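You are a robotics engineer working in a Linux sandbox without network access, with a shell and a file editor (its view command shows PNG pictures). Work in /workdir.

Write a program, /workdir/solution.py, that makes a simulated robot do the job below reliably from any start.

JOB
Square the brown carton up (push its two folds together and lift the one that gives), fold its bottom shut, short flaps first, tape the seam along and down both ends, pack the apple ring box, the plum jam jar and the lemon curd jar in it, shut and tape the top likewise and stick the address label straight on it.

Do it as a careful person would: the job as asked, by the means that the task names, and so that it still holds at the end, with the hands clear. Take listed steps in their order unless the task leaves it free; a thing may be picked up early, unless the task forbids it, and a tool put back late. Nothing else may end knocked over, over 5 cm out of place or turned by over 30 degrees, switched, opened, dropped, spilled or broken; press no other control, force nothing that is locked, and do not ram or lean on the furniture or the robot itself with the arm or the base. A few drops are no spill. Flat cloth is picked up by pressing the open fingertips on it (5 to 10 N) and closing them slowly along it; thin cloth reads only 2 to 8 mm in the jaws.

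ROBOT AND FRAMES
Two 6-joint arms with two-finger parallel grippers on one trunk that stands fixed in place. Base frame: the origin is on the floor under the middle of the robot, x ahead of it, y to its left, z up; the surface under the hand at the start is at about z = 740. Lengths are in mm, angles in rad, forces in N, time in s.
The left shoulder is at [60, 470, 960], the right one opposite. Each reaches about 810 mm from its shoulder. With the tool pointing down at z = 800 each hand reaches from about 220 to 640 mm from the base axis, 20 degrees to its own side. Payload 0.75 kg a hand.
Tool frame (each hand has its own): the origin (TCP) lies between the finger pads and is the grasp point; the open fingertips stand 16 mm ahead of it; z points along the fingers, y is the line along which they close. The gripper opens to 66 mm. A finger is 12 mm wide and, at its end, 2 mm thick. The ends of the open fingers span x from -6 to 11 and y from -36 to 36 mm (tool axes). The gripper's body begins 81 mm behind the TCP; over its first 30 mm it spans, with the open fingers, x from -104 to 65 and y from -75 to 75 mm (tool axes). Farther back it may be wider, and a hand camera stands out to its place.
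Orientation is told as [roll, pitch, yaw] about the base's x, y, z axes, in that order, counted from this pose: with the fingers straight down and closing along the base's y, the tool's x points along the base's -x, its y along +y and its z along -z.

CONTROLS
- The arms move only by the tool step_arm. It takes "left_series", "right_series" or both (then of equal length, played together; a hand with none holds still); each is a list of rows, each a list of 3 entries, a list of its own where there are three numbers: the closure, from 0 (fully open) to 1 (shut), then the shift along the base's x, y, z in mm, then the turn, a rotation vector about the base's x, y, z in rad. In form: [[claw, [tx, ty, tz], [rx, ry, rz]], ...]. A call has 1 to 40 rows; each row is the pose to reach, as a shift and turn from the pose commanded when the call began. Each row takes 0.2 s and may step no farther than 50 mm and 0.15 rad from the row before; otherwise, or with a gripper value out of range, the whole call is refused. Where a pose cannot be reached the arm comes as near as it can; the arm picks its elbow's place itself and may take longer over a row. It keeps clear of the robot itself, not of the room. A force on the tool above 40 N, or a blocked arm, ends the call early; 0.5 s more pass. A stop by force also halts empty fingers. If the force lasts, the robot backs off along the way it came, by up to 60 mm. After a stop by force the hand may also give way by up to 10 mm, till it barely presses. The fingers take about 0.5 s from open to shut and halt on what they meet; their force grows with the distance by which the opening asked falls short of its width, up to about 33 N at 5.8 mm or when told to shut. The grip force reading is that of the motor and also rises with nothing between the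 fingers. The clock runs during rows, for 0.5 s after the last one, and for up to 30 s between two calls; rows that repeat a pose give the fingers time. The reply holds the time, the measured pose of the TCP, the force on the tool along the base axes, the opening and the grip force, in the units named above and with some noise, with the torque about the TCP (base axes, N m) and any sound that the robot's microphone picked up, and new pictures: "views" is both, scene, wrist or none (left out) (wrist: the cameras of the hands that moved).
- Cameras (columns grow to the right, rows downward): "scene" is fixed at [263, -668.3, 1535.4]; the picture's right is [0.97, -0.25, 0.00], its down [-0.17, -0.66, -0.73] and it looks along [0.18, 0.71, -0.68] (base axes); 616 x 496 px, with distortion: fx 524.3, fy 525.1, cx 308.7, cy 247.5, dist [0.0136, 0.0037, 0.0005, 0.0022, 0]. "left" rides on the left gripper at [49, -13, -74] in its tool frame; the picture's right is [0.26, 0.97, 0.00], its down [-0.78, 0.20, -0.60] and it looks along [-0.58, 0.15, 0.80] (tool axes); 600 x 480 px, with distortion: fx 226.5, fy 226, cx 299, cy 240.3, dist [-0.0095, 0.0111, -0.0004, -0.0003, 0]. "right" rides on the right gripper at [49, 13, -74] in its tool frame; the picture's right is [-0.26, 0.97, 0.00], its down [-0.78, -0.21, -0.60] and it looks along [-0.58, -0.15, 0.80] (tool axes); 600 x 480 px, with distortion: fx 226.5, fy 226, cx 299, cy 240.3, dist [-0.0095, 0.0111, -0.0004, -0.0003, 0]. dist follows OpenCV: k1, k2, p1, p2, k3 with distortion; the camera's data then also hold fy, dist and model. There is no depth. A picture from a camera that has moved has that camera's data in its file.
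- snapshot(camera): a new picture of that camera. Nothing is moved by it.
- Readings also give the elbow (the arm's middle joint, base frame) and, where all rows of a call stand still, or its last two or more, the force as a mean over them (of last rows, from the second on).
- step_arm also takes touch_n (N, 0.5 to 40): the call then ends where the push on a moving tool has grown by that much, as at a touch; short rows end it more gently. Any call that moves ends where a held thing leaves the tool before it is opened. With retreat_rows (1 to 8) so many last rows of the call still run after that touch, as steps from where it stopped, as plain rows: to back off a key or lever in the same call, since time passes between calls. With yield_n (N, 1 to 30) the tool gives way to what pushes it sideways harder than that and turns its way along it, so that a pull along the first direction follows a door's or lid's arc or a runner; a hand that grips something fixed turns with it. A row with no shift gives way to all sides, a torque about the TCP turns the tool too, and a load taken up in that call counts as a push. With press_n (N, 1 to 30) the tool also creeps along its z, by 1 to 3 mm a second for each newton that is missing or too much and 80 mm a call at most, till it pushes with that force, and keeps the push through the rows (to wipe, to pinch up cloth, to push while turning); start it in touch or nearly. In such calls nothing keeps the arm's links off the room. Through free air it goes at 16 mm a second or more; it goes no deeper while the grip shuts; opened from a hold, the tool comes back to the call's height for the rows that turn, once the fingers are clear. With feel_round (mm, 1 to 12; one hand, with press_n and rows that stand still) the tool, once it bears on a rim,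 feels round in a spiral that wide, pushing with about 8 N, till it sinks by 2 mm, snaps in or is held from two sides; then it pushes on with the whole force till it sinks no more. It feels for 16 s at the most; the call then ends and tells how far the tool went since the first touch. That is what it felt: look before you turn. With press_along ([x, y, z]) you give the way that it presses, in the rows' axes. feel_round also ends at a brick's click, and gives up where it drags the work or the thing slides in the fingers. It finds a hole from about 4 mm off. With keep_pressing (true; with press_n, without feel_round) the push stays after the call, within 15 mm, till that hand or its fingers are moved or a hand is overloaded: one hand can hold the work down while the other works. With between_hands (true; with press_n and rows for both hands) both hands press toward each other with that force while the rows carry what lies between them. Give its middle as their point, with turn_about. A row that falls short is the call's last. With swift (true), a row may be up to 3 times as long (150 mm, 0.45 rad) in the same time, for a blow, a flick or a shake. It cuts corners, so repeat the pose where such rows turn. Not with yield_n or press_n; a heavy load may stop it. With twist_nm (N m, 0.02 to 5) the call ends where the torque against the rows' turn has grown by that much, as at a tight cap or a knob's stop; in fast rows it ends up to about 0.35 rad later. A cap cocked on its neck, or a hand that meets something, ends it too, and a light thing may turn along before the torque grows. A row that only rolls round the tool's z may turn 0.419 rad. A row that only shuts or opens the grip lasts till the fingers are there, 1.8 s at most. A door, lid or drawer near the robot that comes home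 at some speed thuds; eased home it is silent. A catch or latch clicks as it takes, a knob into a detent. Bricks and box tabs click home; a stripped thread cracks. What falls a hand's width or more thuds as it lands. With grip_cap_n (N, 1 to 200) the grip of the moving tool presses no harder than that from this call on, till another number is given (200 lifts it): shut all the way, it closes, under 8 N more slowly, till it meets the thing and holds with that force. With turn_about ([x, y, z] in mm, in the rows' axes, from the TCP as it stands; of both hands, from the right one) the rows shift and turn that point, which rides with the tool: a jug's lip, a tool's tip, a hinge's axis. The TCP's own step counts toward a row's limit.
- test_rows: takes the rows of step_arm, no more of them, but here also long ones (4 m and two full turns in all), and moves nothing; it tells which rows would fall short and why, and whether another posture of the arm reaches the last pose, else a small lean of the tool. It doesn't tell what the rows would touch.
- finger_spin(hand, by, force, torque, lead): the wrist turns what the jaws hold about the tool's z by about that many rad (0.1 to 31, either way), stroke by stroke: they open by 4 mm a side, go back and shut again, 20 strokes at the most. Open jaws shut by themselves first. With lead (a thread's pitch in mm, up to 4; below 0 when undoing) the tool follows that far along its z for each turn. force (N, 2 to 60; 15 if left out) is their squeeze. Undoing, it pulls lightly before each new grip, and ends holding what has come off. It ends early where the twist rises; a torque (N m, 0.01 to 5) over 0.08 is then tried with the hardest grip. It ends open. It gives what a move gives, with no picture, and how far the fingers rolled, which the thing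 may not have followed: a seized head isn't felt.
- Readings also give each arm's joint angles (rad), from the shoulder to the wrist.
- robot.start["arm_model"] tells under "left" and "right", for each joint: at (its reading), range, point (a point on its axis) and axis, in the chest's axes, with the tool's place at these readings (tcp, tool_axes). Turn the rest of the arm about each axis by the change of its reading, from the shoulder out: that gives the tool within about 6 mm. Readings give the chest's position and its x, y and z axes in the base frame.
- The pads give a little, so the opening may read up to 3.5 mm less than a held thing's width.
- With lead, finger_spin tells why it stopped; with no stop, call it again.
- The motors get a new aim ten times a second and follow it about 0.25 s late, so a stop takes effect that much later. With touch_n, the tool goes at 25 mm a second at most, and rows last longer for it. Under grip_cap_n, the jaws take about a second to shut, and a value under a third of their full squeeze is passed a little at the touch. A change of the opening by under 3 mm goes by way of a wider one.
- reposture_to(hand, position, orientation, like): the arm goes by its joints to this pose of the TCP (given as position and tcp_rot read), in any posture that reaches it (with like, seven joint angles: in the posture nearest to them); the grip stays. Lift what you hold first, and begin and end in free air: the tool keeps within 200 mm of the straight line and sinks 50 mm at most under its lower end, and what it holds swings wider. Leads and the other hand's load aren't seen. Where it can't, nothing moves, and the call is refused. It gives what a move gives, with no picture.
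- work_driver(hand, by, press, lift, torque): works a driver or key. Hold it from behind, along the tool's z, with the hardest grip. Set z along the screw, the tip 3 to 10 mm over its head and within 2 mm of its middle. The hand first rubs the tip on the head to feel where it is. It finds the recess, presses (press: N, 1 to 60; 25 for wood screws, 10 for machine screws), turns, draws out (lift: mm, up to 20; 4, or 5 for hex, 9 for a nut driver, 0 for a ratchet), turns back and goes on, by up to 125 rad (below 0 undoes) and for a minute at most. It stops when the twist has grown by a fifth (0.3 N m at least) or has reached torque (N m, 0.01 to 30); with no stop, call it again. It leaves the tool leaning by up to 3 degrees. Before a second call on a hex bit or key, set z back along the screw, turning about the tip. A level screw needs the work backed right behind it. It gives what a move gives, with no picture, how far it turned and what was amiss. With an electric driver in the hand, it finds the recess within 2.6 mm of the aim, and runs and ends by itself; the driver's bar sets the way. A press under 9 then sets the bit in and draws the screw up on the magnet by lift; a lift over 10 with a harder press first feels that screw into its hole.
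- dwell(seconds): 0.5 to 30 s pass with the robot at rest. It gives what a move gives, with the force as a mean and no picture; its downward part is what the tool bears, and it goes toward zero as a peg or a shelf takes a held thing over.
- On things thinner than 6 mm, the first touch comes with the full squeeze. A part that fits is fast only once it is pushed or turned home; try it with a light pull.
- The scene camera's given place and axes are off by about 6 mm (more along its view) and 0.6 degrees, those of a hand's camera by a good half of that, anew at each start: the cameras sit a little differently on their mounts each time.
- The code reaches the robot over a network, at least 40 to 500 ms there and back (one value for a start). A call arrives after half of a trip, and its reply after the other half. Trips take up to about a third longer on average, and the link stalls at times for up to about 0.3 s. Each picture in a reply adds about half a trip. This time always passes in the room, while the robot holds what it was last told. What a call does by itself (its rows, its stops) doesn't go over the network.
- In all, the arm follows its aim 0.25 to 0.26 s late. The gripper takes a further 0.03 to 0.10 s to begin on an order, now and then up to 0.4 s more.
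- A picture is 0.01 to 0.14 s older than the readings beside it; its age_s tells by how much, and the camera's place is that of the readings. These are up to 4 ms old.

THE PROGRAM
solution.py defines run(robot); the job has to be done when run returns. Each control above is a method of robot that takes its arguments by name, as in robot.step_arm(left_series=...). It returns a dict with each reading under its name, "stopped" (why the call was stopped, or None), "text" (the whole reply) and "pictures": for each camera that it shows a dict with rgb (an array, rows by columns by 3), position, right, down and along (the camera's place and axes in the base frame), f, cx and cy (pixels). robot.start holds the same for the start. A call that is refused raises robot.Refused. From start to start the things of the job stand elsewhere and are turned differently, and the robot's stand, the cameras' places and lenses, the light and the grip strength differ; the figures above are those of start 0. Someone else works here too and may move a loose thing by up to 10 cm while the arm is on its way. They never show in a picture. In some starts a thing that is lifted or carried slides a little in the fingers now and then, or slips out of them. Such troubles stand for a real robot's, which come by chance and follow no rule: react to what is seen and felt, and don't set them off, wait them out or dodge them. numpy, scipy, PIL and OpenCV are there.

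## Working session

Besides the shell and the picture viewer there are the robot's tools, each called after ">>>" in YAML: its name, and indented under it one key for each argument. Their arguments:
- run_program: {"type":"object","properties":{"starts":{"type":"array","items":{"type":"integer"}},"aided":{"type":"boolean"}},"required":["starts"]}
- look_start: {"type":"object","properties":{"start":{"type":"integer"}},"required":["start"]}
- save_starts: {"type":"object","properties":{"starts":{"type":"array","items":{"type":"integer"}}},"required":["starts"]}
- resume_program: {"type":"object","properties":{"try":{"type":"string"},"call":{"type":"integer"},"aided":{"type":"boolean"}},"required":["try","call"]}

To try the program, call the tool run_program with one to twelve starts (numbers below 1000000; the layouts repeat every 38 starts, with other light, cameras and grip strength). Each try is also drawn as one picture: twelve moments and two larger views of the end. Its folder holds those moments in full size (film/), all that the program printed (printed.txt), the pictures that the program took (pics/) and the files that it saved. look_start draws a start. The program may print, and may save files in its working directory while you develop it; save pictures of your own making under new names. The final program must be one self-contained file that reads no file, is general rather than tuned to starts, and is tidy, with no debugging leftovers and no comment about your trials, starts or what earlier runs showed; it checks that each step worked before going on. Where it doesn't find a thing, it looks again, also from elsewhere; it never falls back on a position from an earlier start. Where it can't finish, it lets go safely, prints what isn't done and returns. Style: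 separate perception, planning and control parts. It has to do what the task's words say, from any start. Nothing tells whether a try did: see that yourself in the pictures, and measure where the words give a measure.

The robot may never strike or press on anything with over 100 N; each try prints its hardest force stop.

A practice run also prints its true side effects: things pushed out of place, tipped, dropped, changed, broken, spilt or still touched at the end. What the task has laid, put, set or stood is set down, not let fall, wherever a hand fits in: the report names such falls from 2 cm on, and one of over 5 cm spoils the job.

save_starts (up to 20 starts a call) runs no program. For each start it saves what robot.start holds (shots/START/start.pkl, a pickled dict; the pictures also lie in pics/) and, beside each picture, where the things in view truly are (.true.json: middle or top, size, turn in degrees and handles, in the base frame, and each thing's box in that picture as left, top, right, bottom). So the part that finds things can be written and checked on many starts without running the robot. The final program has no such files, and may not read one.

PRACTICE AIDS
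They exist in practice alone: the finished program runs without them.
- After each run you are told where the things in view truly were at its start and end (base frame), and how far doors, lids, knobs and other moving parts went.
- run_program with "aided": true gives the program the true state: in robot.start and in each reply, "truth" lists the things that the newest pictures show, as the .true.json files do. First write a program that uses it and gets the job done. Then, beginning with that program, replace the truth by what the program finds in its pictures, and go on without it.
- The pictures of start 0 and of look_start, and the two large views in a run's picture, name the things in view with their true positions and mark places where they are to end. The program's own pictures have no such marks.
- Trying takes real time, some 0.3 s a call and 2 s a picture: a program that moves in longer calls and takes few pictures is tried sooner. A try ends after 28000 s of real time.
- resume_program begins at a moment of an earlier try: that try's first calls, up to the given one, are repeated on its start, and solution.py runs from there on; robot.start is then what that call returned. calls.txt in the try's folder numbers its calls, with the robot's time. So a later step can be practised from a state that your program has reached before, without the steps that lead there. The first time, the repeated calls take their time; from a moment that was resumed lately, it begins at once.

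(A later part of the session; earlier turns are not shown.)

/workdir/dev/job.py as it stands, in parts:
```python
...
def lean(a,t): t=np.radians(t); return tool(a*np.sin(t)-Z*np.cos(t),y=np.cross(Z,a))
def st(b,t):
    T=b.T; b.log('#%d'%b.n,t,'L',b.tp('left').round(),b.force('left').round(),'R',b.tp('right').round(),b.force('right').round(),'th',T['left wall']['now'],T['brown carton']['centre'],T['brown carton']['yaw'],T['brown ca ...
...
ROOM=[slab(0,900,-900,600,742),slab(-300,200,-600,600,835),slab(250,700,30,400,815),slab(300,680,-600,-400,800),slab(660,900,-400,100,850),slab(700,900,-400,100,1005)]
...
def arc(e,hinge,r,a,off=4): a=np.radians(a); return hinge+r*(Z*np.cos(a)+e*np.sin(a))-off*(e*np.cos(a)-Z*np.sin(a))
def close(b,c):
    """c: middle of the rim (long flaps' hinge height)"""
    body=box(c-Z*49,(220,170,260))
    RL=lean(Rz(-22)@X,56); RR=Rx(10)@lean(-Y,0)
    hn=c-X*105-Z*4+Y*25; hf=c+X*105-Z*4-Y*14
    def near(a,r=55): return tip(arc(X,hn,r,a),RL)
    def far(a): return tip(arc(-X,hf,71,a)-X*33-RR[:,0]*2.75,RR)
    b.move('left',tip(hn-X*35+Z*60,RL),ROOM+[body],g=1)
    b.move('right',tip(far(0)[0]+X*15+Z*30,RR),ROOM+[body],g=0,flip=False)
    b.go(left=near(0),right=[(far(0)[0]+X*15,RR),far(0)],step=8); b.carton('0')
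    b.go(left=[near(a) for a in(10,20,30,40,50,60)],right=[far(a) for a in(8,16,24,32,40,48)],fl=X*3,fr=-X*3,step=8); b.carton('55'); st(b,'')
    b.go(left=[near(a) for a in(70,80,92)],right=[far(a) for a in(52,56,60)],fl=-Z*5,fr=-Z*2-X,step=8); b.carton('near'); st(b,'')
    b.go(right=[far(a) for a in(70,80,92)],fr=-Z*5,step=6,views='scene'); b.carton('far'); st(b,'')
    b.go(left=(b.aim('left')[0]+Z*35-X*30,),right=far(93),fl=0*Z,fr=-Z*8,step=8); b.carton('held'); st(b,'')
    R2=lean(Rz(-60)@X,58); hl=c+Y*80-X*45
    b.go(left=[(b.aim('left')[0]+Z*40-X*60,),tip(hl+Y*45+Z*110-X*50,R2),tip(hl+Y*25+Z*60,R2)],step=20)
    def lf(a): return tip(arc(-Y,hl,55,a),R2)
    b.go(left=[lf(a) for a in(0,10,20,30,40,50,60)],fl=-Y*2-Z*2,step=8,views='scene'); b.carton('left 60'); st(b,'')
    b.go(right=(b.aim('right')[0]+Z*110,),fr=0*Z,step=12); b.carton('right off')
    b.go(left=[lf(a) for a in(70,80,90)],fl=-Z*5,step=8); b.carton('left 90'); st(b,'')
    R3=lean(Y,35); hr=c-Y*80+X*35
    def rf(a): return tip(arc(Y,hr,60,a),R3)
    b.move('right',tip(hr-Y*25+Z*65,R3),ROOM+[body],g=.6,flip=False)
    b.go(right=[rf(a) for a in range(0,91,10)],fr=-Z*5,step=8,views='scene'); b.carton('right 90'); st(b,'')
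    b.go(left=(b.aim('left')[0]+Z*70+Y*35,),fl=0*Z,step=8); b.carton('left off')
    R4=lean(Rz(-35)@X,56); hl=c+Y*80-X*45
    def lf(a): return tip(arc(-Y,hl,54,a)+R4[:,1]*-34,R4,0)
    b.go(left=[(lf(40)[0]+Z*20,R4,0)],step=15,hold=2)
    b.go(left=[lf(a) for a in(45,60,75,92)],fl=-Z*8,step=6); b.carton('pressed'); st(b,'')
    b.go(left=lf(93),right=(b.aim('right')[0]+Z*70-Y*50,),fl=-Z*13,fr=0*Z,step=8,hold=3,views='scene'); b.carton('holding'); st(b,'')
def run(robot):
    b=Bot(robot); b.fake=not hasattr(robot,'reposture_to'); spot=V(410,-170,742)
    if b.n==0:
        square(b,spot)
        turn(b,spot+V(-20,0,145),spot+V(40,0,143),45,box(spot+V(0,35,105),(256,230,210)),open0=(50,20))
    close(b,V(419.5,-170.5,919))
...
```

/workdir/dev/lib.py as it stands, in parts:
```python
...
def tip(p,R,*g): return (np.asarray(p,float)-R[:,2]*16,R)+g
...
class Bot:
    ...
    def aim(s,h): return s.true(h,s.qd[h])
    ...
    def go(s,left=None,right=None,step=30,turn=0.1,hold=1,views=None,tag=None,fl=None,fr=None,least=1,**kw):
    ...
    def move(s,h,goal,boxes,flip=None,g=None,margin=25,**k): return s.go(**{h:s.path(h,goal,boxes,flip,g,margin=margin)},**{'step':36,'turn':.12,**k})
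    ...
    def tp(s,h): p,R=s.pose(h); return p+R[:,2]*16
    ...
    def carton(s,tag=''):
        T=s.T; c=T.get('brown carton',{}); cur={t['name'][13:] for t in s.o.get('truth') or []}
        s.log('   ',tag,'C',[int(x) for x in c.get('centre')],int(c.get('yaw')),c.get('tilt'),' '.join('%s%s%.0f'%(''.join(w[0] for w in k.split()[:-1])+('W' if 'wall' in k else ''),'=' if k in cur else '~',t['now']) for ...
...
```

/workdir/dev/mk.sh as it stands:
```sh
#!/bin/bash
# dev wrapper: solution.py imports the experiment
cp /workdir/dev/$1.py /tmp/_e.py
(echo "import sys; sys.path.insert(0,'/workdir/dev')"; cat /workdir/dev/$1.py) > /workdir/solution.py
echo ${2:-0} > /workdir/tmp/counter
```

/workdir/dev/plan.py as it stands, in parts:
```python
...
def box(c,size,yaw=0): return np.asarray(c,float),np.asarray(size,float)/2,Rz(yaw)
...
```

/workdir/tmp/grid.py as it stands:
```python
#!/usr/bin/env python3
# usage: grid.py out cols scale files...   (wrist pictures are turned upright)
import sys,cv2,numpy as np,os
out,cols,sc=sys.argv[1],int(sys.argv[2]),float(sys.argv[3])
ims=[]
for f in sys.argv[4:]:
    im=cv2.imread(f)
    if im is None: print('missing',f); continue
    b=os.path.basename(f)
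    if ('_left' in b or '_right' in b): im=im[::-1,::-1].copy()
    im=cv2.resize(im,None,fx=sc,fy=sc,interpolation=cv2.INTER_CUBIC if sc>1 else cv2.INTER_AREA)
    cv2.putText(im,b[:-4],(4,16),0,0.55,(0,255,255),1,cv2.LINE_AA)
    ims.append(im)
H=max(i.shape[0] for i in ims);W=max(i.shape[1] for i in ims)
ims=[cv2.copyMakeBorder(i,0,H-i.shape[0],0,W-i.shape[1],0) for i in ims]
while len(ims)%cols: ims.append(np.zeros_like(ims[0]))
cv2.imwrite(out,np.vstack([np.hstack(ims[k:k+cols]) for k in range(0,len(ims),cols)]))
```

>>> resume_program:
  try: "029_start0"
  call: 30
  aided: true

```text
start 0: the program ran to its end; ended at 147 s after 18 calls; force stops 0; side effects: pc carton right bottom is still touched; pc carton front bottom is still touched; picture: runs/033_start0/film.png
truly, at the start (base frame, mm): brown carton middle [465.0, -14.0, 744.0], turned -89.0 degrees; apple ring box middle [408.0, 199.0, 771.0], turned 111.0 degrees; brown carton inside top [422.0, -15.0, 825.0], turned -89.0 degrees; plum jam jar middle [296.0, 109.0, 775.0], turned 28.0 degrees; lemon curd jar middle [309.0, 197.0, 775.0], turned 20.0 degrees; address label middle [569.0, 248.0, 815.0], turned -124.0 degrees; brown carton left bottom flap middle [379.0, 9.0, 750.0], turned to 0.0 degrees (shut 90.0, open 0.0); brown carton front bottom flap middle [376.0, -16.0, 744.0], turned to 0.0 degrees (shut 90.0, open 0.0); brown carton back bottom flap middle [379.0, -176.0, 753.0], turned to 0.0 degrees (shut 90.0, open 0.0); brown carton left wall middle [464.0, 11.0, 750.0], turned to 2.0 degrees (shut 90.0, open 0.0); brown carton right bottom flap middle [383.0, -201.0, 747.0], turned to -0.0 degrees (shut 90.0, open 0.0); brown carton back wall middle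 [467.0, -174.0, 753.0], turned to 178.0 degrees (shut 90.0, open 0.0); brown carton right wall middle [468.0, -199.0, 747.0], turned to 2.0 degrees (shut 90.0, open 0.0); brown carton left top flap middle [549.0, 13.0, 750.0], turned to 0.0 degrees (shut 90.0, open 0.0); brown carton front top flap middle [553.0, -12.0, 744.0], turned to 0.0 degrees (shut 90.0, open 0.0); brown carton back top flap middle [556.0, -172.0, 753.0], turned to 0.0 degrees (shut 90.0, open 0.0)
truly, at the end (base frame, mm): brown carton middle [409.0, -15.0, 871.0], turned -153.0 degrees; apple ring box middle [407.0, 200.0, 771.0], turned 110.0 degrees; brown carton inside top [447.0, -88.0, 913.0], turned -153.0 degrees; plum jam jar middle [296.0, 109.0, 775.0], turned 28.0 degrees; lemon curd jar middle [309.0, 197.0, 775.0], turned 20.0 degrees; address label middle [569.0, 248.0, 815.0], turned -124.0 degrees; brown carton right bottom flap middle [385.0, -121.0, 911.0], turned to 96.6 degrees (shut 90.0, open 0.0); brown carton right wall middle [349.0, -138.0, 871.0], turned to 87.7 degrees (shut 90.0, open 0.0); brown carton back bottom flap middle [478.0, -163.0, 960.0], turned to 0.1 degrees (shut 90.0, open 0.0); brown carton front bottom flap middle [428.0, -51.0, 919.0], turned to 89.5 degrees (shut 90.0, open 0.0); brown carton back wall middle [478.0, -163.0, 871.0], turned to 92.3 degrees (shut 90.0, open 0.0); brown carton right top flap middle [350.0, -137.0, 786.0], turned to 1.2 degrees (shut 90.0, open 0.0); brown carton left bottom flap middle [502.0, -58.0, 915.0], turned to 89.7 degrees (shut 90.0, open 0.0); brown carton back top flap middle [478.0, -162.0, 782.0], turned to 1.5 degrees (shut 90.0, open 0.0); brown carton front top flap middle [410.0, -16.0, 782.0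], turned to 0.9 degrees (shut 90.0, open 0.0); brown carton left wall middle [539.0, -41.0, 871.0], turned to 87.7 degrees (shut 90.0, open 0.0)
truly, parts that move: brown carton left bottom flap turns from 90 (shut) to 0 (open) degrees: 0 at the start, 0 to 98.4 on the way, 89.7 at the end; brown carton front bottom flap turns from 90 (shut) to 0 (open) degrees: 0 at the start, -5.3 to 89.5 on the way, 89.5 at the end; brown carton back bottom flap turns from 90 (shut) to 0 (open) degrees: 0 at the start, -11 to 1.4 on the way, 0.1 at the end; brown carton left wall turns from 90 (shut) to 0 (open) degrees: 2 at the start, 2 to 92.5 on the way, 87.7 at the end; brown carton right bottom flap turns from 90 (shut) to 0 (open) degrees: -0 at the start, -0 to 96.6 on the way, 96.6 at the end; brown carton back wall turns from 90 (shut) to 0 (open) degrees: 178 at the start, 87.5 to 178 on the way, 92.3 at the end; brown carton right wall turns from 90 (shut) to 0 (open) degrees: 2 at the start, 2 to 92.5 on the way, 87.7 at the end; brown carton left top flap turns from 90 (shut) to 0 (open) degrees: 0 at the start, 0 to 0 on the way, 0 at the end
```

```bash
cd /workdir; R=$(tmp/L); cat $R/log.txt; python3 tmp/grid.py tmp/a.png 2 .8 $(ls $R/pics/*scene.png | tail -4)
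```

```text
state from 032_start0/state.pkl 29 0.0
   route left 3 [ 84.  46.  50. -55.  64.  79.] clr [29.]
   route right 3 [ 28.  36.  40.   9.  99. 120.] clr [31.]
    0 C [421, -89, 871] -180 90 lW=91 rW=91
    55 C [435, -99, 871] 177 90 bb=-4 fb=-5 lb=39 lW=80 rb=36 rW=80
#34  L [ 344. -156.  963.] [-6.  1.  7.] R [ 447. -192.  967.] [11.  2.  4.] th 80.1 [435.0, -99.0, 871.0] 177.0 90
    near C [434, -98, 871] 175 90 bb=-11 fb=-5 lb=51 lW=83 rb=65 rW=83
#35  L [ 360. -155.  944.] [-1. -3. 17.] R [ 438. -193.  957.] [ 6. -0.  5.] th 83.0 [434.0, -98.0, 871.0] 175.0 90
    far C [432, -95, 871] 174 90 ft=3 lb=93 lW=88 rb=95 rW=88
#36  L [ 370. -146.  920.] [ 1. -1.  5.] R [ 425. -193.  914.] [ 3. -0.  5.] th 87.6 [432.0, -95.0, 871.0] 174.0 90
    held C [431, -95, 871] 174 90 ft=2 lb=97 lW=88 rb=96 rW=88
#37  L [ 340. -145.  946.] [ 2. -5. -1.] R [ 424. -192.  910.] [ 3. -0.  6.] th 87.6 [431.0, -95.0, 871.0] 174.0 90
    left 60 C [432, -103, 871] 174 90 bt=4 fb=56 lb=98 lW=88 rb=96 rW=88
#39  L [ 373. -137.  954.] [-5. 11.  4.] R [ 425. -198.  908.] [-1. -6.  7.] th 87.6 [432.0, -103.0, 871.0] 174.0 90
    right off C [431, -108, 871] 175 90 bt=3 fb=51 lb=89 lW=88 rb=85 rW=88
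    left 90 C [432, -109, 871] 175 90 bt=4 fb=84 lb=90 lW=88 rb=89 rW=88
#41  L [ 377. -148.  933.] [-1.  3.  8.] R [ 420. -189. 1022.] [ 2.  0. -2.] th 87.6 [432.0, -109.0, 871.0] 175.0 90
   route right 3 [ 10.  11.  95.  37.  71. -91.] clr [19.]
    right 90 C [409, -26, 871] -151 90 fb=90 ft=2 lb=90 lW=88 rb=90 rW=88
#43  L [ 377. -147.  926.] [1. 1. 4.] R [ 459. -197.  918.] [ 1. -3.  6.] th 87.6 [409.0, -26.0, 871.0] -151.0 90
    left off C [411, -15, 871] -152 90 fb=50 ft~2 lb=89 lW=88 rb=85 rW=88
    pressed C [410, -15, 871] -153 90 fb=87 lb=90 lW=88 rb=90 rW=88
#46  L [ 361. -171.  924.] [-1.  6.  7.] R [ 454. -191.  915.] [-0.  0.  2.] th 87.7 [410.0, -15.0, 871.0] -153.0 90
    holding C [410, -15, 871] -153 90 fb=90 lb=90 lW=88 rb=96 rW=88
#47  L [ 362. -171.  921.] [ 2.  0. 10.] R [ 454. -240.  989.] [-0.  1. -3.] th 87.7 [410.0, -15.0, 871.0] -153.0 90
```

View /workdir/tmp/a.png

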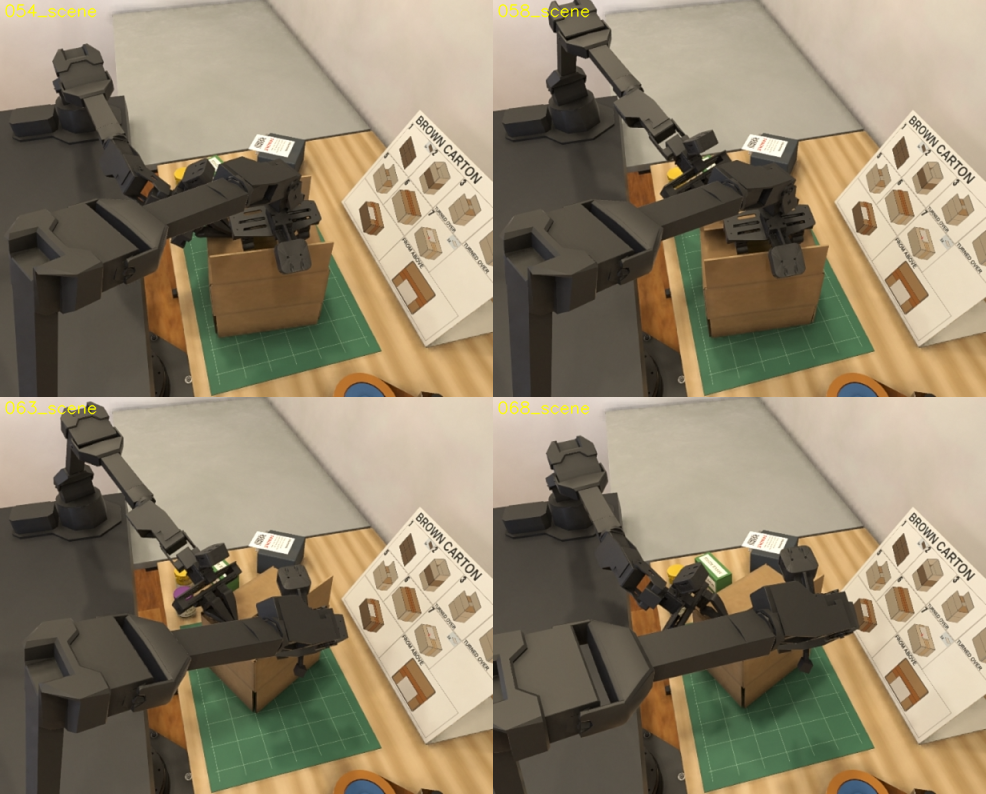

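```bash
cd /workdir; python3 - <<'E'
s=open('/workdir/dev/lib.py').read()
s+='''
def follow(b,trim=None,mask=V(1,1,1),gain=.8,cap=25,tag=None,views=None,**k):
    """waypoints of both hands, one call each; position errors are integrated into trim"""
    P={h:k.pop(h) for h in H if h in k}; trim={h:np.zeros(3) for h in H} if trim is None else trim; n=len(next(iter(P.values())))
    for i in range(n):
        b.go(**{h:(P[h][i][0]+trim[h],*P[h][i][1:]) for h in P},views=views if i==n-1 else None,**{'step':8,**k})
        E={h:P[h][i][0]+P[h][i][1][:,2]*16-b.tp(h) for h in P}
        for h in P: trim[h]=np.clip(trim[h]+gain*mask*E[h],-cap,cap)
        if tag: b.carton('%s %s'%(tag,' '.join('%s e%s t%s'%(h[0],E[h].round().astype(int),trim[h].round().astype(int)) for h in P)))
    return trim
'''
open('/workdir/dev/lib.py','w').write(s)
s=open('/workdir/dev/job.py').read()
old=s[s.index("def close(b,c):"):s.index("def run(robot):")]
s=s.replace(old,'''FLAT=V(1,1,0)
def close(b,c):
    """c: middle of the rim (long flaps' hinge height)"""
    body=box(c-Z*49,(220,170,260))
    RL=lean(Rz(-25)@X,56); RR=Rx(10)@lean(-Y,0)
    hn=c-X*105-Z*4+Y*14; hf=c+X*105-Z*4-Y*8
    def near(a,r=55): return tip(arc(X,hn,r,a),RL)
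    def far(a): return tip(arc(-X,hf,71,a)-X*33-RR[:,0]*2.75,RR)
    b.move('left',tip(hn-X*35+Z*60,RL),ROOM+[body],g=1)
    b.move('right',tip(far(0)[0]+X*15+Z*30,RR),ROOM+[body],g=0,flip=False)
    b.go(left=(near(0)[0]-X*8,RL),right=(far(0)[0]+X*12,RR),step=8)
    t=follow(b,left=[near(0)],right=[far(0)],tag='0')
    follow(b,t,left=[near(a) for a in(12,28,44,60)],right=[far(a) for a in(10,22,34,46)],fl=X*3,fr=-X*3,tag='s')
    follow(b,t,left=[near(a) for a in(75,90)],right=[far(a) for a in(54,60)],fl=-Z*4,fr=-Z*2-X,tag='s')
    follow(b,t,right=[far(a) for a in(75,90,92)],fr=-Z*5,tag='s',views='scene'); st(b,'')
    b.go(left=(b.aim('left')[0]+Z*35-X*30,),right=(b.aim('right')[0],),fl=0*Z,fr=-Z*8,step=8); b.carton('held'); st(b,'')
    R2=lean(Rz(-60)@X,58); hl=c+Y*80-X*20
    b.go(left=[(b.aim('left')[0]+Z*40-X*60,),tip(hl+Y*45+Z*110-X*50,R2),tip(hl+Y*25+Z*60,R2)],step=20)
    def lf(a): return tip(arc(-Y,hl,58,a),R2)
    t['left']*=0
    follow(b,t,left=[lf(a) for a in(0,12,26,42)],fl=-Y*2-Z*1,tag='l',views='scene'); st(b,'')
    b.go(right=(b.aim('right')[0]+Z*110,),fr=0*Z,step=12); b.carton('right off')
    R3=lean(Y,35); hr=c-Y*80-X*20
    def rf(a): return tip(arc(Y,hr,58,a),R3)
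    b.move('right',tip(hr-Y*35+Z*65,R3),ROOM+[body],g=.6,flip=False)
    t['right']*=0
    follow(b,t,left=[lf(42)]*4,right=[rf(a) for a in(0,12,26,42)],fr=Y*2-Z*1,tag='r')
    follow(b,t,left=[lf(a) for a in(58,74,88)],right=[rf(a) for a in(58,74,88)],fl=-Z*5,fr=-Z*5,tag='b',views='scene'); st(b,'')
''')
open('/workdir/dev/job.py','w').write(s)
E
dev/mk.sh job
```

```text
(no output)
```

>>> resume_program:
  try: "029_start0"
  call: 30
  aided: true

```text
start 0: the program ran to its end; ended at 153 s after 29 calls; force stops 0; side effects: pc carton back bottom is still touched; pc carton front bottom is still touched; picture: runs/034_start0/film.png
truly, at the start (base frame, mm): brown carton middle [465.0, -14.0, 744.0], turned -89.0 degrees; apple ring box middle [408.0, 199.0, 771.0], turned 111.0 degrees; brown carton inside top [422.0, -15.0, 825.0], turned -89.0 degrees; plum jam jar middle [296.0, 109.0, 775.0], turned 28.0 degrees; lemon curd jar middle [309.0, 197.0, 775.0], turned 20.0 degrees; address label middle [569.0, 248.0, 815.0], turned -124.0 degrees; brown carton left bottom flap middle [379.0, 9.0, 750.0], turned to 0.0 degrees (shut 90.0, open 0.0); brown carton front bottom flap middle [376.0, -16.0, 744.0], turned to 0.0 degrees (shut 90.0, open 0.0); brown carton back bottom flap middle [379.0, -176.0, 753.0], turned to 0.0 degrees (shut 90.0, open 0.0); brown carton left wall middle [464.0, 11.0, 750.0], turned to 2.0 degrees (shut 90.0, open 0.0); brown carton right bottom flap middle [383.0, -201.0, 747.0], turned to -0.0 degrees (shut 90.0, open 0.0); brown carton back wall middle [467.0, -174.0, 753.0], turned to 178.0 degrees (shut 90.0, open 0.0); brown carton right wall middle [468.0, -199.0, 747.0], turned to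 2.0 degrees (shut 90.0, open 0.0); brown carton left top flap middle [549.0, 13.0, 750.0], turned to 0.0 degrees (shut 90.0, open 0.0); brown carton front top flap middle [553.0, -12.0, 744.0], turned to 0.0 degrees (shut 90.0, open 0.0); brown carton back top flap middle [556.0, -172.0, 753.0], turned to 0.0 degrees (shut 90.0, open 0.0)
truly, at the end (base frame, mm): brown carton middle [559.0, -79.0, 871.0], turned 150.0 degrees; apple ring box middle [407.0, 200.0, 771.0], turned 110.0 degrees; plum jam jar middle [296.0, 109.0, 775.0], turned 28.0 degrees; lemon curd jar middle [309.0, 197.0, 775.0], turned 20.0 degrees; address label middle [569.0, 248.0, 815.0], turned -124.0 degrees; brown carton front bottom flap middle [554.0, -86.0, 959.0], turned to 12.7 degrees (shut 90.0, open 0.0); brown carton back bottom flap middle [477.0, -219.0, 960.0], turned to 1.6 degrees (shut 90.0, open 0.0); brown carton right bottom flap middle [460.0, -116.0, 924.0], turned to 78.0 degrees (shut 90.0, open 0.0); brown carton back wall middle [476.0, -220.0, 871.0], turned to 90.1 degrees (shut 90.0, open 0.0); brown carton right wall middle [425.0, -96.0, 871.0], turned to 89.8 degrees (shut 90.0, open 0.0); brown carton left bottom flap middle [575.0, -183.0, 923.0], turned to 78.6 degrees (shut 90.0, open 0.0); brown carton back top flap middle [476.0, -221.0, 782.0], turned to -1.4 degrees (shut 90.0, open 0.0); brown carton right top flap middle [426.0, -96.0, 786.0], turned to 1.2 degrees (shut 90.0, open 0.0); brown carton front top flap middle [558.0, -79.0, 782.0], turned to 0.9 degrees (shut 90.0, open 0.0); brown carton left wall middle [610.0, -203.0, 871.0], turned to 89.9 degrees (shut 90.0, open 0.0); brown carton left top flap middle [610.0, -203.0, 786.0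], turned to 0.0 degrees (shut 90.0, open 0.0)
truly, parts that move: brown carton left bottom flap turns from 90 (shut) to 0 (open) degrees: 0 at the start, 0 to 95 on the way, 78.6 at the end; brown carton front bottom flap turns from 90 (shut) to 0 (open) degrees: 0 at the start, -3.2 to 34 on the way, 12.7 at the end; brown carton back bottom flap turns from 90 (shut) to 0 (open) degrees: 0 at the start, -6.2 to 10.6 on the way, 1.6 at the end; brown carton left wall turns from 90 (shut) to 0 (open) degrees: 2 at the start, 2 to 92.5 on the way, 89.9 at the end; brown carton right bottom flap turns from 90 (shut) to 0 (open) degrees: -0 at the start, -0 to 111.7 on the way, 78 at the end; brown carton back wall turns from 90 (shut) to 0 (open) degrees: 178 at the start, 87.5 to 178 on the way, 90.1 at the end; brown carton right wall turns from 90 (shut) to 0 (open) degrees: 2 at the start, 2 to 92.5 on the way, 89.8 at the end; brown carton left top flap turns from 90 (shut) to 0 (open) degrees: 0 at the start, 0 to 0 on the way, 0 at the end
```

```bash
cd /workdir; R=$(tmp/L); cat $R/log.txt; python3 tmp/grid.py tmp/a.png 3 .7 $(ls $R/pics/*scene.png | tail -3)
```

```text
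state from 033_start0/state.pkl 29 0.0
   route left 3 [ 84.  46.  49. -54.  61.  76.] clr [29.]
   route right 3 [ 29.  37.  38.   9. 100. 121.] clr [31.]
    0 l e[ 2  1 -3] t[ 2  1 -2] r e[-1  0  4] t[-1  0  3] C [420, -88, 871] -180 90 lW=91 rW=91
    s l e[-2  1 -3] t[ 0  2 -5] r e[-1  2  1] t[-2  2  4] C [444, -92, 873] 178 90 lb=11 lW=78 rb=10 rW=78
    s l e[ 7  5 -5] t[ 6  6 -9] r e[-3  3 -1] t[-4  4  4] C [442, -95, 873] 178 90 lb=18 lW=78 rb=20 rW=78
    s l e[ 8  3 -3] t[ 12   8 -11] r e[-3  4 -1] t[-7  8  3] C [440, -95, 873] 176 90 bb=-4 fb=-3 lb=30 lW=81 rb=36 rW=81
    s l e[ 0  0 -5] t[ 12   8 -15] r e[ 0 -1 -2] t[-7  7  2] C [443, -92, 871] 175 90 bb=-4 fb=-3 ft=4 lb=48 lW=84 rb=53 rW=84
    s l e[-1  1 -5] t[ 11   9 -19] r e[ 0  0 -1] t[-6  7  1] C [443, -92, 871] 175 90 bb=-6 fb=-2 ft=4 lb=56 lW=86 rb=71 rW=86
    s l e[-6 -3  6] t[  7   6 -14] r e[ 2 -2  1] t[-4  5  1] C [442, -91, 871] 174 90 ft=3 lb=64 lW=88 rb=104 rW=88
    s r e[ 1 -3  0] t[-4  3  1] C [442, -92, 871] 174 90 ft=2 lb=76 lW=88 rb=112 rW=88
    s r e[ 2 -2  2] t[-2  2  3] C [442, -92, 871] 173 90 ft=2 lb=91 lW=88 rb=112 rW=88
    s r e[ 2 -1  3] t[0 1 5] C [442, -92, 871] 173 90 ft=2 lb=93 lW=88 rb=112 rW=88
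#43  L [ 376. -152.  905.] [-2.  0.  8.] R [ 418. -180.  913.] [-1. -1.  2.] th 87.6 [442.0, -92.0, 871.0] 173.0 90
    held C [441, -92, 871] 174 90 lb=95 lW=88 rb=96 rW=88
#44  L [ 350. -149.  930.] [  3. -10.  -2.] R [ 418. -180.  912.] [-1. -1.  3.] th 87.7 [441.0, -92.0, 871.0] 174.0 90
    l l e[3 2 0] t[3 1 0] C [442, -93, 871] 174 90 fb=5 lb=95 lW=88 rb=96 rW=88
    l l e[0 0 0] t[ 2  1 -1] C [446, -98, 871] 173 90 bt=3 fb=10 lb=95 lW=88 rb=96 rW=88
    l l e[-3 -2 -2] t[ 0  0 -2] C [450, -102, 871] 172 90 bt=5 fb=18 lb=95 lW=88 rb=96 rW=88
    l l e[ 0  0 -4] t[ 0  0 -5] C [450, -104, 871] 172 90 bt=6 fb=34 lb=95 lW=88 rb=96 rW=88
#49  L [ 400. -127.  969.] [-5. 10.  3.] R [ 424. -189.  911.] [-1. -4.  3.] th 87.6 [450.0, -104.0, 871.0] 172.0 90
    right off C [443, -129, 871] 175 90 fb=11 lb=78 lW=90 rb=76 rW=90
   route right 3 [ 10.   1. 108.  37.  69. -93.] clr [29.]
    r l e[-8 -3  2] t[-7 -3 -4] r e[-10  22   5] t[-8 17  4] C [454, -120, 871] 177 90 bb=10 fb=12 ft=3 lb=78 lW=90 rb=76 rW=90
    r l e[-26 -18   2] t[-25 -17  -2] r e[-11  17   2] t[-17  25   6] C [472, -108, 871] 175 90 bb=11 fb=12 ft=4 lb=78 lW=90 rb=76 rW=90
   STOP #54 stopped in row 4 (right hand): the arm was blocked; the commanded pose is now the measured one
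    r l e[-41 -25   3] t[-25 -25   0] r e[-14  28   3] t[-25  25   8] C [484, -103, 871] 172 90 bb=6 fb=12 ft=3 lb=78 lW=90 rb=76 rW=90
   STOP #55 stopped in row 11 (left hand): the arm was blocked; the commanded pose is now the measured one
    r l e[-77 -43 -10] t[-25 -25  -8] r e[ 3 10 -8] t[-22  25   2] C [518, -93, 875] 153 92 bb=4 fb=12 lb=78 lW=90 rb=77 rW=90
   STOP #56 stopped in row 12 (left hand): the arm was blocked (hand on something outside); the commanded pose is now the measured one
    b l e[-97 -64 -20] t[-25 -25 -24] r e[ 5  1 -6] t[-19  25  -3] C [535, -87, 871] 151 90 bb=5 fb=12 lb=78 lW=90 rb=77 rW=90
   STOP #57 stopped in row 13 (left hand): the arm was blocked (hand on something outside); the commanded pose is now the measured one
    b l e[-114  -80  -34] t[-25 -25 -25] r e[ 7 -6  0] t[-13  20  -3] C [552, -80, 871] 150 90 bb=2 fb=12 lb=78 lW=90 rb=78 rW=90
   STOP #58 stopped in row 14 (left hand): the arm was blocked (hand on something outside); the commanded pose is now the measured one
    b l e[-122  -87  -45] t[-25 -25 -25] r e[ 5 -7  0] t[-9 15 -3] C [559, -79, 871] 150 90 fb=13 lb=79 lW=90 rb=78 rW~90
#58  L [522. -62. 970.] [ 4. -4.  0.] R [ 395. -186.  925.] [-1. -1.  1.] th 89.9 [559.0, -79.0, 871.0] 150.0 90
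```

View /workdir/tmp/a.png

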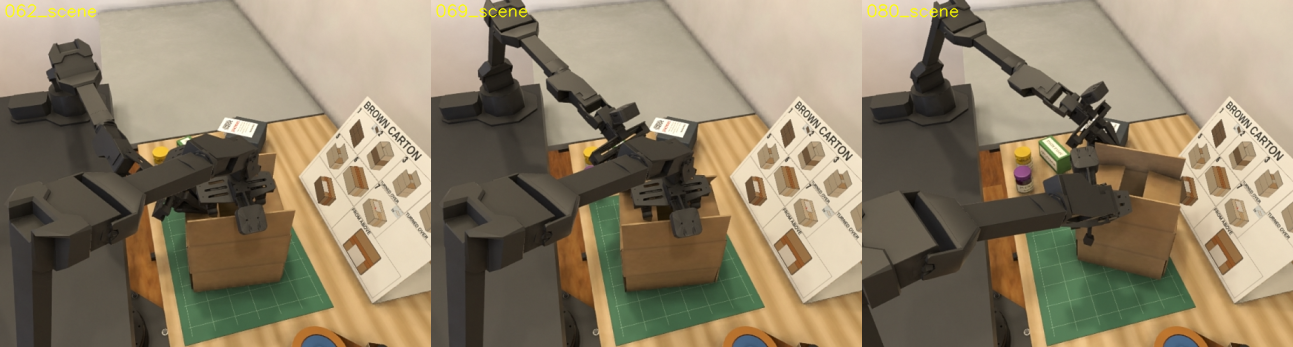

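```bash
cd /workdir
python3 - <<'E'
s=open('/workdir/dev/job.py').read()
s=s.replace("hn=c-X*105-Z*4+Y*14; hf=c+X*105-Z*4-Y*8","hn=c-X*107-Z*4+Y*8; hf=c+X*107-Z*4-Y*6")
s=s.replace("for a in(75,90)],right=[far(a) for a in(54,60)]","for a in(74,84)],right=[far(a) for a in(54,60)]").replace("far(a) for a in(75,90,92)]","far(a) for a in(75,88,95)]")
old=s[s.index("    follow(b,t,left=[lf(a) for a in(0,12,26,42)]"):s.index("def run(robot):")]
s=s.replace(old,'''    follow(b,t,left=[lf(a) for a in(0,15,32,50,64)],fl=-Y*2-Z*3,tag='l',views='scene'); st(b,'')
    b.go(right=[(b.aim('right')[0]+Z*20-Y*10,),(b.aim('right')[0]+Z*100-Y*15,)],left=[(lf(a)[0]+t['left'],R2) for a in(70,76,82,88)],fl=-Z*6,fr=0*Z,step=6); b.carton('right off')
    b.go(left=(lf(90)[0]+t['left']*FLAT,R2),fl=-Z*16,least=3); st(b,'press')
    R3=lean(Y,35); hr=c-Y*82-X*20
    def rf(a): return tip(arc(Y,hr,66,a),R3)
    b.move('right',tip(hr-Y*35+Z*70,R3),ROOM+[body],g=.6,flip=False)
    t['right']*=0
    follow(b,t,right=[rf(a) for a in(0,15,30,45,60)],fr=Y*2-Z*1,tag='r',cap=15)
    follow(b,t,right=[rf(a) for a in(75,88)],fr=-Z*5,tag='b',views='scene',cap=15); st(b,'')
''').replace("hl=c+Y*80-X*20","hl=c+Y*82-X*30")
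open('/workdir/dev/job.py','w').write(s)
E
dev/mk.sh job
```

```text
(no output)
```

>>> resume_program:
  try: "029_start0"
  call: 30
  aided: true

```text
start 0: the program ran to its end; ended at 151 s after 31 calls; force stops 0; side effects: pc carton back bottom is still touched; pc carton right bottom is still touched; pc carton front bottom is still touched; picture: runs/035_start0/film.png
truly, at the start (base frame, mm): brown carton middle [465.0, -14.0, 744.0], turned -89.0 degrees; apple ring box middle [408.0, 199.0, 771.0], turned 111.0 degrees; brown carton inside top [422.0, -15.0, 825.0], turned -89.0 degrees; plum jam jar middle [296.0, 109.0, 775.0], turned 28.0 degrees; lemon curd jar middle [309.0, 197.0, 775.0], turned 20.0 degrees; address label middle [569.0, 248.0, 815.0], turned -124.0 degrees; brown carton left bottom flap middle [379.0, 9.0, 750.0], turned to 0.0 degrees (shut 90.0, open 0.0); brown carton front bottom flap middle [376.0, -16.0, 744.0], turned to 0.0 degrees (shut 90.0, open 0.0); brown carton back bottom flap middle [379.0, -176.0, 753.0], turned to 0.0 degrees (shut 90.0, open 0.0); brown carton left wall middle [464.0, 11.0, 750.0], turned to 2.0 degrees (shut 90.0, open 0.0); brown carton right bottom flap middle [383.0, -201.0, 747.0], turned to -0.0 degrees (shut 90.0, open 0.0); brown carton back wall middle [467.0, -174.0, 753.0], turned to 178.0 degrees (shut 90.0, open 0.0); brown carton right wall middle [468.0, -199.0, 747.0], turned to 2.0 degrees (shut 90.0, open 0.0); brown carton left top flap middle [549.0, 13.0, 750.0], turned to 0.0 degrees (shut 90.0, open 0.0); brown carton front top flap middle [553.0, -12.0, 744.0], turned to 0.0 degrees (shut 90.0, open 0.0); brown carton back top flap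 middle [556.0, -172.0, 753.0], turned to 0.0 degrees (shut 90.0, open 0.0)
truly, at the end (base frame, mm): brown carton middle [444.0, -51.0, 870.0], turned 179.0 degrees; apple ring box middle [407.0, 200.0, 771.0], turned 110.0 degrees; brown carton inside top [442.0, -132.0, 913.0], turned 179.0 degrees; plum jam jar middle [296.0, 109.0, 775.0], turned 28.0 degrees; lemon curd jar middle [309.0, 197.0, 775.0], turned 20.0 degrees; address label middle [569.0, 248.0, 815.0], turned -124.0 degrees; brown carton right bottom flap middle [372.0, -132.0, 914.0], turned to 90.7 degrees (shut 90.0, open 0.0); brown carton back bottom flap middle [434.0, -176.0, 933.0], turned to 69.5 degrees (shut 90.0, open 0.0); brown carton front bottom flap middle [443.0, -91.0, 918.0], turned to 90.3 degrees (shut 90.0, open 0.0); brown carton right wall middle [332.0, -130.0, 870.0], turned to 87.6 degrees (shut 90.0, open 0.0); brown carton back wall middle [433.0, -214.0, 871.0], turned to 92.4 degrees (shut 90.0, open 0.0); brown carton left bottom flap middle [505.0, -132.0, 915.0], turned to 90.0 degrees (shut 90.0, open 0.0); brown carton right top flap middle [333.0, -130.0, 785.0], turned to 1.4 degrees (shut 90.0, open 0.0); brown carton back top flap middle [433.0, -216.0, 782.0], turned to -2.3 degrees (shut 90.0, open 0.0); brown carton left wall middle [545.0, -135.0, 870.0], turned to 87.6 degrees (shut 90.0, open 0.0); brown carton front top flap middle [444.0, -58.0, 782.0], turned to 9.0 degrees (shut 90.0, open 0.0)
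truly, parts that move: brown carton left bottom flap turns from 90 (shut) to 0 (open) degrees: 0 at the start, 0 to 98 on the way, 90 at the end; brown carton front bottom flap turns from 90 (shut) to 0 (open) degrees: 0 at the start, -1.8 to 90.3 on the way, 90.3 at the end; brown carton back bottom flap turns from 90 (shut) to 0 (open) degrees: 0 at the start, -4.5 to 69.5 on the way, 69.5 at the end; brown carton left wall turns from 90 (shut) to 0 (open) degrees: 2 at the start, 2 to 92.5 on the way, 87.6 at the end; brown carton right bottom flap turns from 90 (shut) to 0 (open) degrees: -0 at the start, -0 to 104.4 on the way, 90.7 at the end; brown carton back wall turns from 90 (shut) to 0 (open) degrees: 178 at the start, 87.5 to 178 on the way, 92.4 at the end; brown carton right wall turns from 90 (shut) to 0 (open) degrees: 2 at the start, 2 to 92.5 on the way, 87.6 at the end; brown carton left top flap turns from 90 (shut) to 0 (open) degrees: 0 at the start, 0 to 0 on the way, 0 at the end
```

```bash
cd /workdir; R=$(tmp/L); cat $R/log.txt; python3 tmp/grid.py tmp/a.png 3 .7 $(ls $R/pics/*scene.png | tail -3)
```

```text
state from 034_start0/state.pkl 29 0.0
   route left 3 [ 84.  48.  45. -53.  62.  74.] clr [31.]
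   route right 3 [ 29.  38.  36.   9. 101. 121.] clr [31.]
    0 l e[ 1  0 -3] t[ 1  0 -3] r e[-1  1  5] t[-1  0  4] C [418, -88, 871] -180 90 lW=92 rW=92
    s l e[-2  1 -3] t[-1  1 -5] r e[0 0 1] t[-1  1  5] C [432, -88, 873] 180 90 lb=11 lW=86 rb=10 rW=86
    s l e[ 5  3 -5] t[ 3  3 -9] r e[-1  3 -2] t[-2  3  3] C [432, -91, 874] 179 90 lb=20 lW=86 rb=20 rW=86
    s l e[ 1  2 -4] t[  5   4 -12] r e[-2  1 -1] t[-3  3  2] C [432, -90, 873] 178 90 ft=2 lb=32 lW=86 rb=40 rW=86
    s l e[-3 -1 -2] t[  3   4 -14] r e[ 2 -1 -2] t[-2  2  1] C [435, -88, 871] 176 90 bb=-3 ft=5 lb=45 lW=86 rb=60 rW=86
    s l e[-1  0 -4] t[  2   3 -17] r e[ 0 -1 -2] t[-2  2  0] C [435, -89, 871] 176 90 bb=-4 ft=4 lb=53 lW=86 rb=73 rW=86
    s l e[  1   3 -13] t[  3   5 -25] r e[-2  2 -4] t[-4  3 -4] C [435, -92, 871] 176 90 bb=-4 bt=2 lb=55 lW=86 rb=73 rW=86
    s r e[-3  2 -7] t[-7  5 -9] C [435, -92, 871] 176 90 bb=-4 bt=2 lb=68 lW=87 rb=76 rW=87
    s r e[ 3 -1 13] t[-4  4  2] C [435, -91, 871] 175 90 lb=98 lW=88 rb=102 rW=88
    s r e[ 4 -1  5] t[-1  4  6] C [435, -91, 871] 175 90 lb=98 lW=88 rb=104 rW=88
#43  L [ 365. -163.  913.] [-1. -0.  6.] R [ 419. -179.  907.] [-4. -2.  1.] th 87.6 [435.0, -91.0, 871.0] 175.0 90
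    held C [435, -90, 871] 176 90 ft=2 lb=98 lW=88 rb=98 rW=88
#44  L [ 338. -159.  934.] [ 1. -6. -2.] R [ 418. -178.  908.] [-5. -4.  2.] th 87.6 [435.0, -90.0, 871.0] 176.0 90
    l l e[4 1 3] t[4 1 2] C [435, -90, 871] 176 90 fb=5 ft=2 lb=98 lW=88 rb=98 rW=88
    l l e[-1 -1  2] t[3 0 4] C [441, -96, 871] 175 90 bt=3 fb=12 lb=98 lW=88 rb=98 rW=88
    l l e[-2 -1 -1] t[ 1 -1  3] C [443, -104, 871] 175 90 bt=6 fb=19 lb=97 lW=88 rb=98 rW=88
    l l e[-1  1 -8] t[ 1  0 -3] C [442, -109, 871] 175 90 bt=8 fb=32 lb=97 lW=88 rb=98 rW=88
    l l e[ -2   3 -15] t[  0   3 -15] C [443, -114, 871] 176 90 bt=8 fb=41 ft=-3 lb=95 lW=88 rb=98 rW=88
#50  L [ 391. -142.  963.] [-4. 10. 10.] R [ 425. -185.  908.] [-0. -5.  2.] th 87.6 [443.0, -114.0, 871.0] 176.0 90
    right off C [444, -112, 871] 178 90 bt=3 fb=90 lb=90 lW=88 rb=90 rW=88
#52 press L [ 389. -144.  928.] [ 1. -1. 10.] R [ 418. -190. 1011.] [ 1.  0. -3.] th 87.6 [444.0, -110.0, 871.0] 178.0 90
   route right 3 [ 10.   1. 108.  37.  70. -93.] clr [31.]
    r r e[0 0 4] t[0 0 4] C [444, -95, 870] 178 89 bb=4 fb=90 ft=9 lb=90 lW=88 rb=90 rW=88
    r r e[0 2 1] t[0 1 4] C [445, -85, 868] 178 87 bb=5 fb=90 ft=14 lb=90 lW=88 rb=90 rW=88
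    r r e[-2  3 -1] t[-2  3  3] C [445, -77, 866] 179 86 bb=10 fb=90 ft=16 lb=90 lW=88 rb=90 rW=88
    r r e[ 0 -1 -2] t[-2  2  2] C [444, -53, 870] 179 90 bb=13 fb=90 ft=8 lb=90 lW=88 rb=90 rW=88
    r r e[-2  0 -5] t[-4  2 -2] C [444, -51, 870] 179 90 bb=25 bt=-2 fb=90 ft=9 lb=90 lW=88 rb=91 rW=88
    b r e[-2 -1 -3] t[-6  1 -4] C [444, -51, 870] 179 90 bb=50 bt=-2 fb=90 ft=9 lb=90 lW=88 rb=91 rW=88
    b r e[ -3  -3 -10] t[ -8  -2 -12] C [444, -51, 870] 179 90 bb=70 bt=-2 fb=90 ft=9 lb=90 lW=88 rb=91 rW=88
#60  L [ 390. -142.  923.] [-1.  3.  7.] R [ 402. -184.  935.] [ 2. -3. 26.] th 87.6 [444.0, -51.0, 870.0] 179.0 90
```

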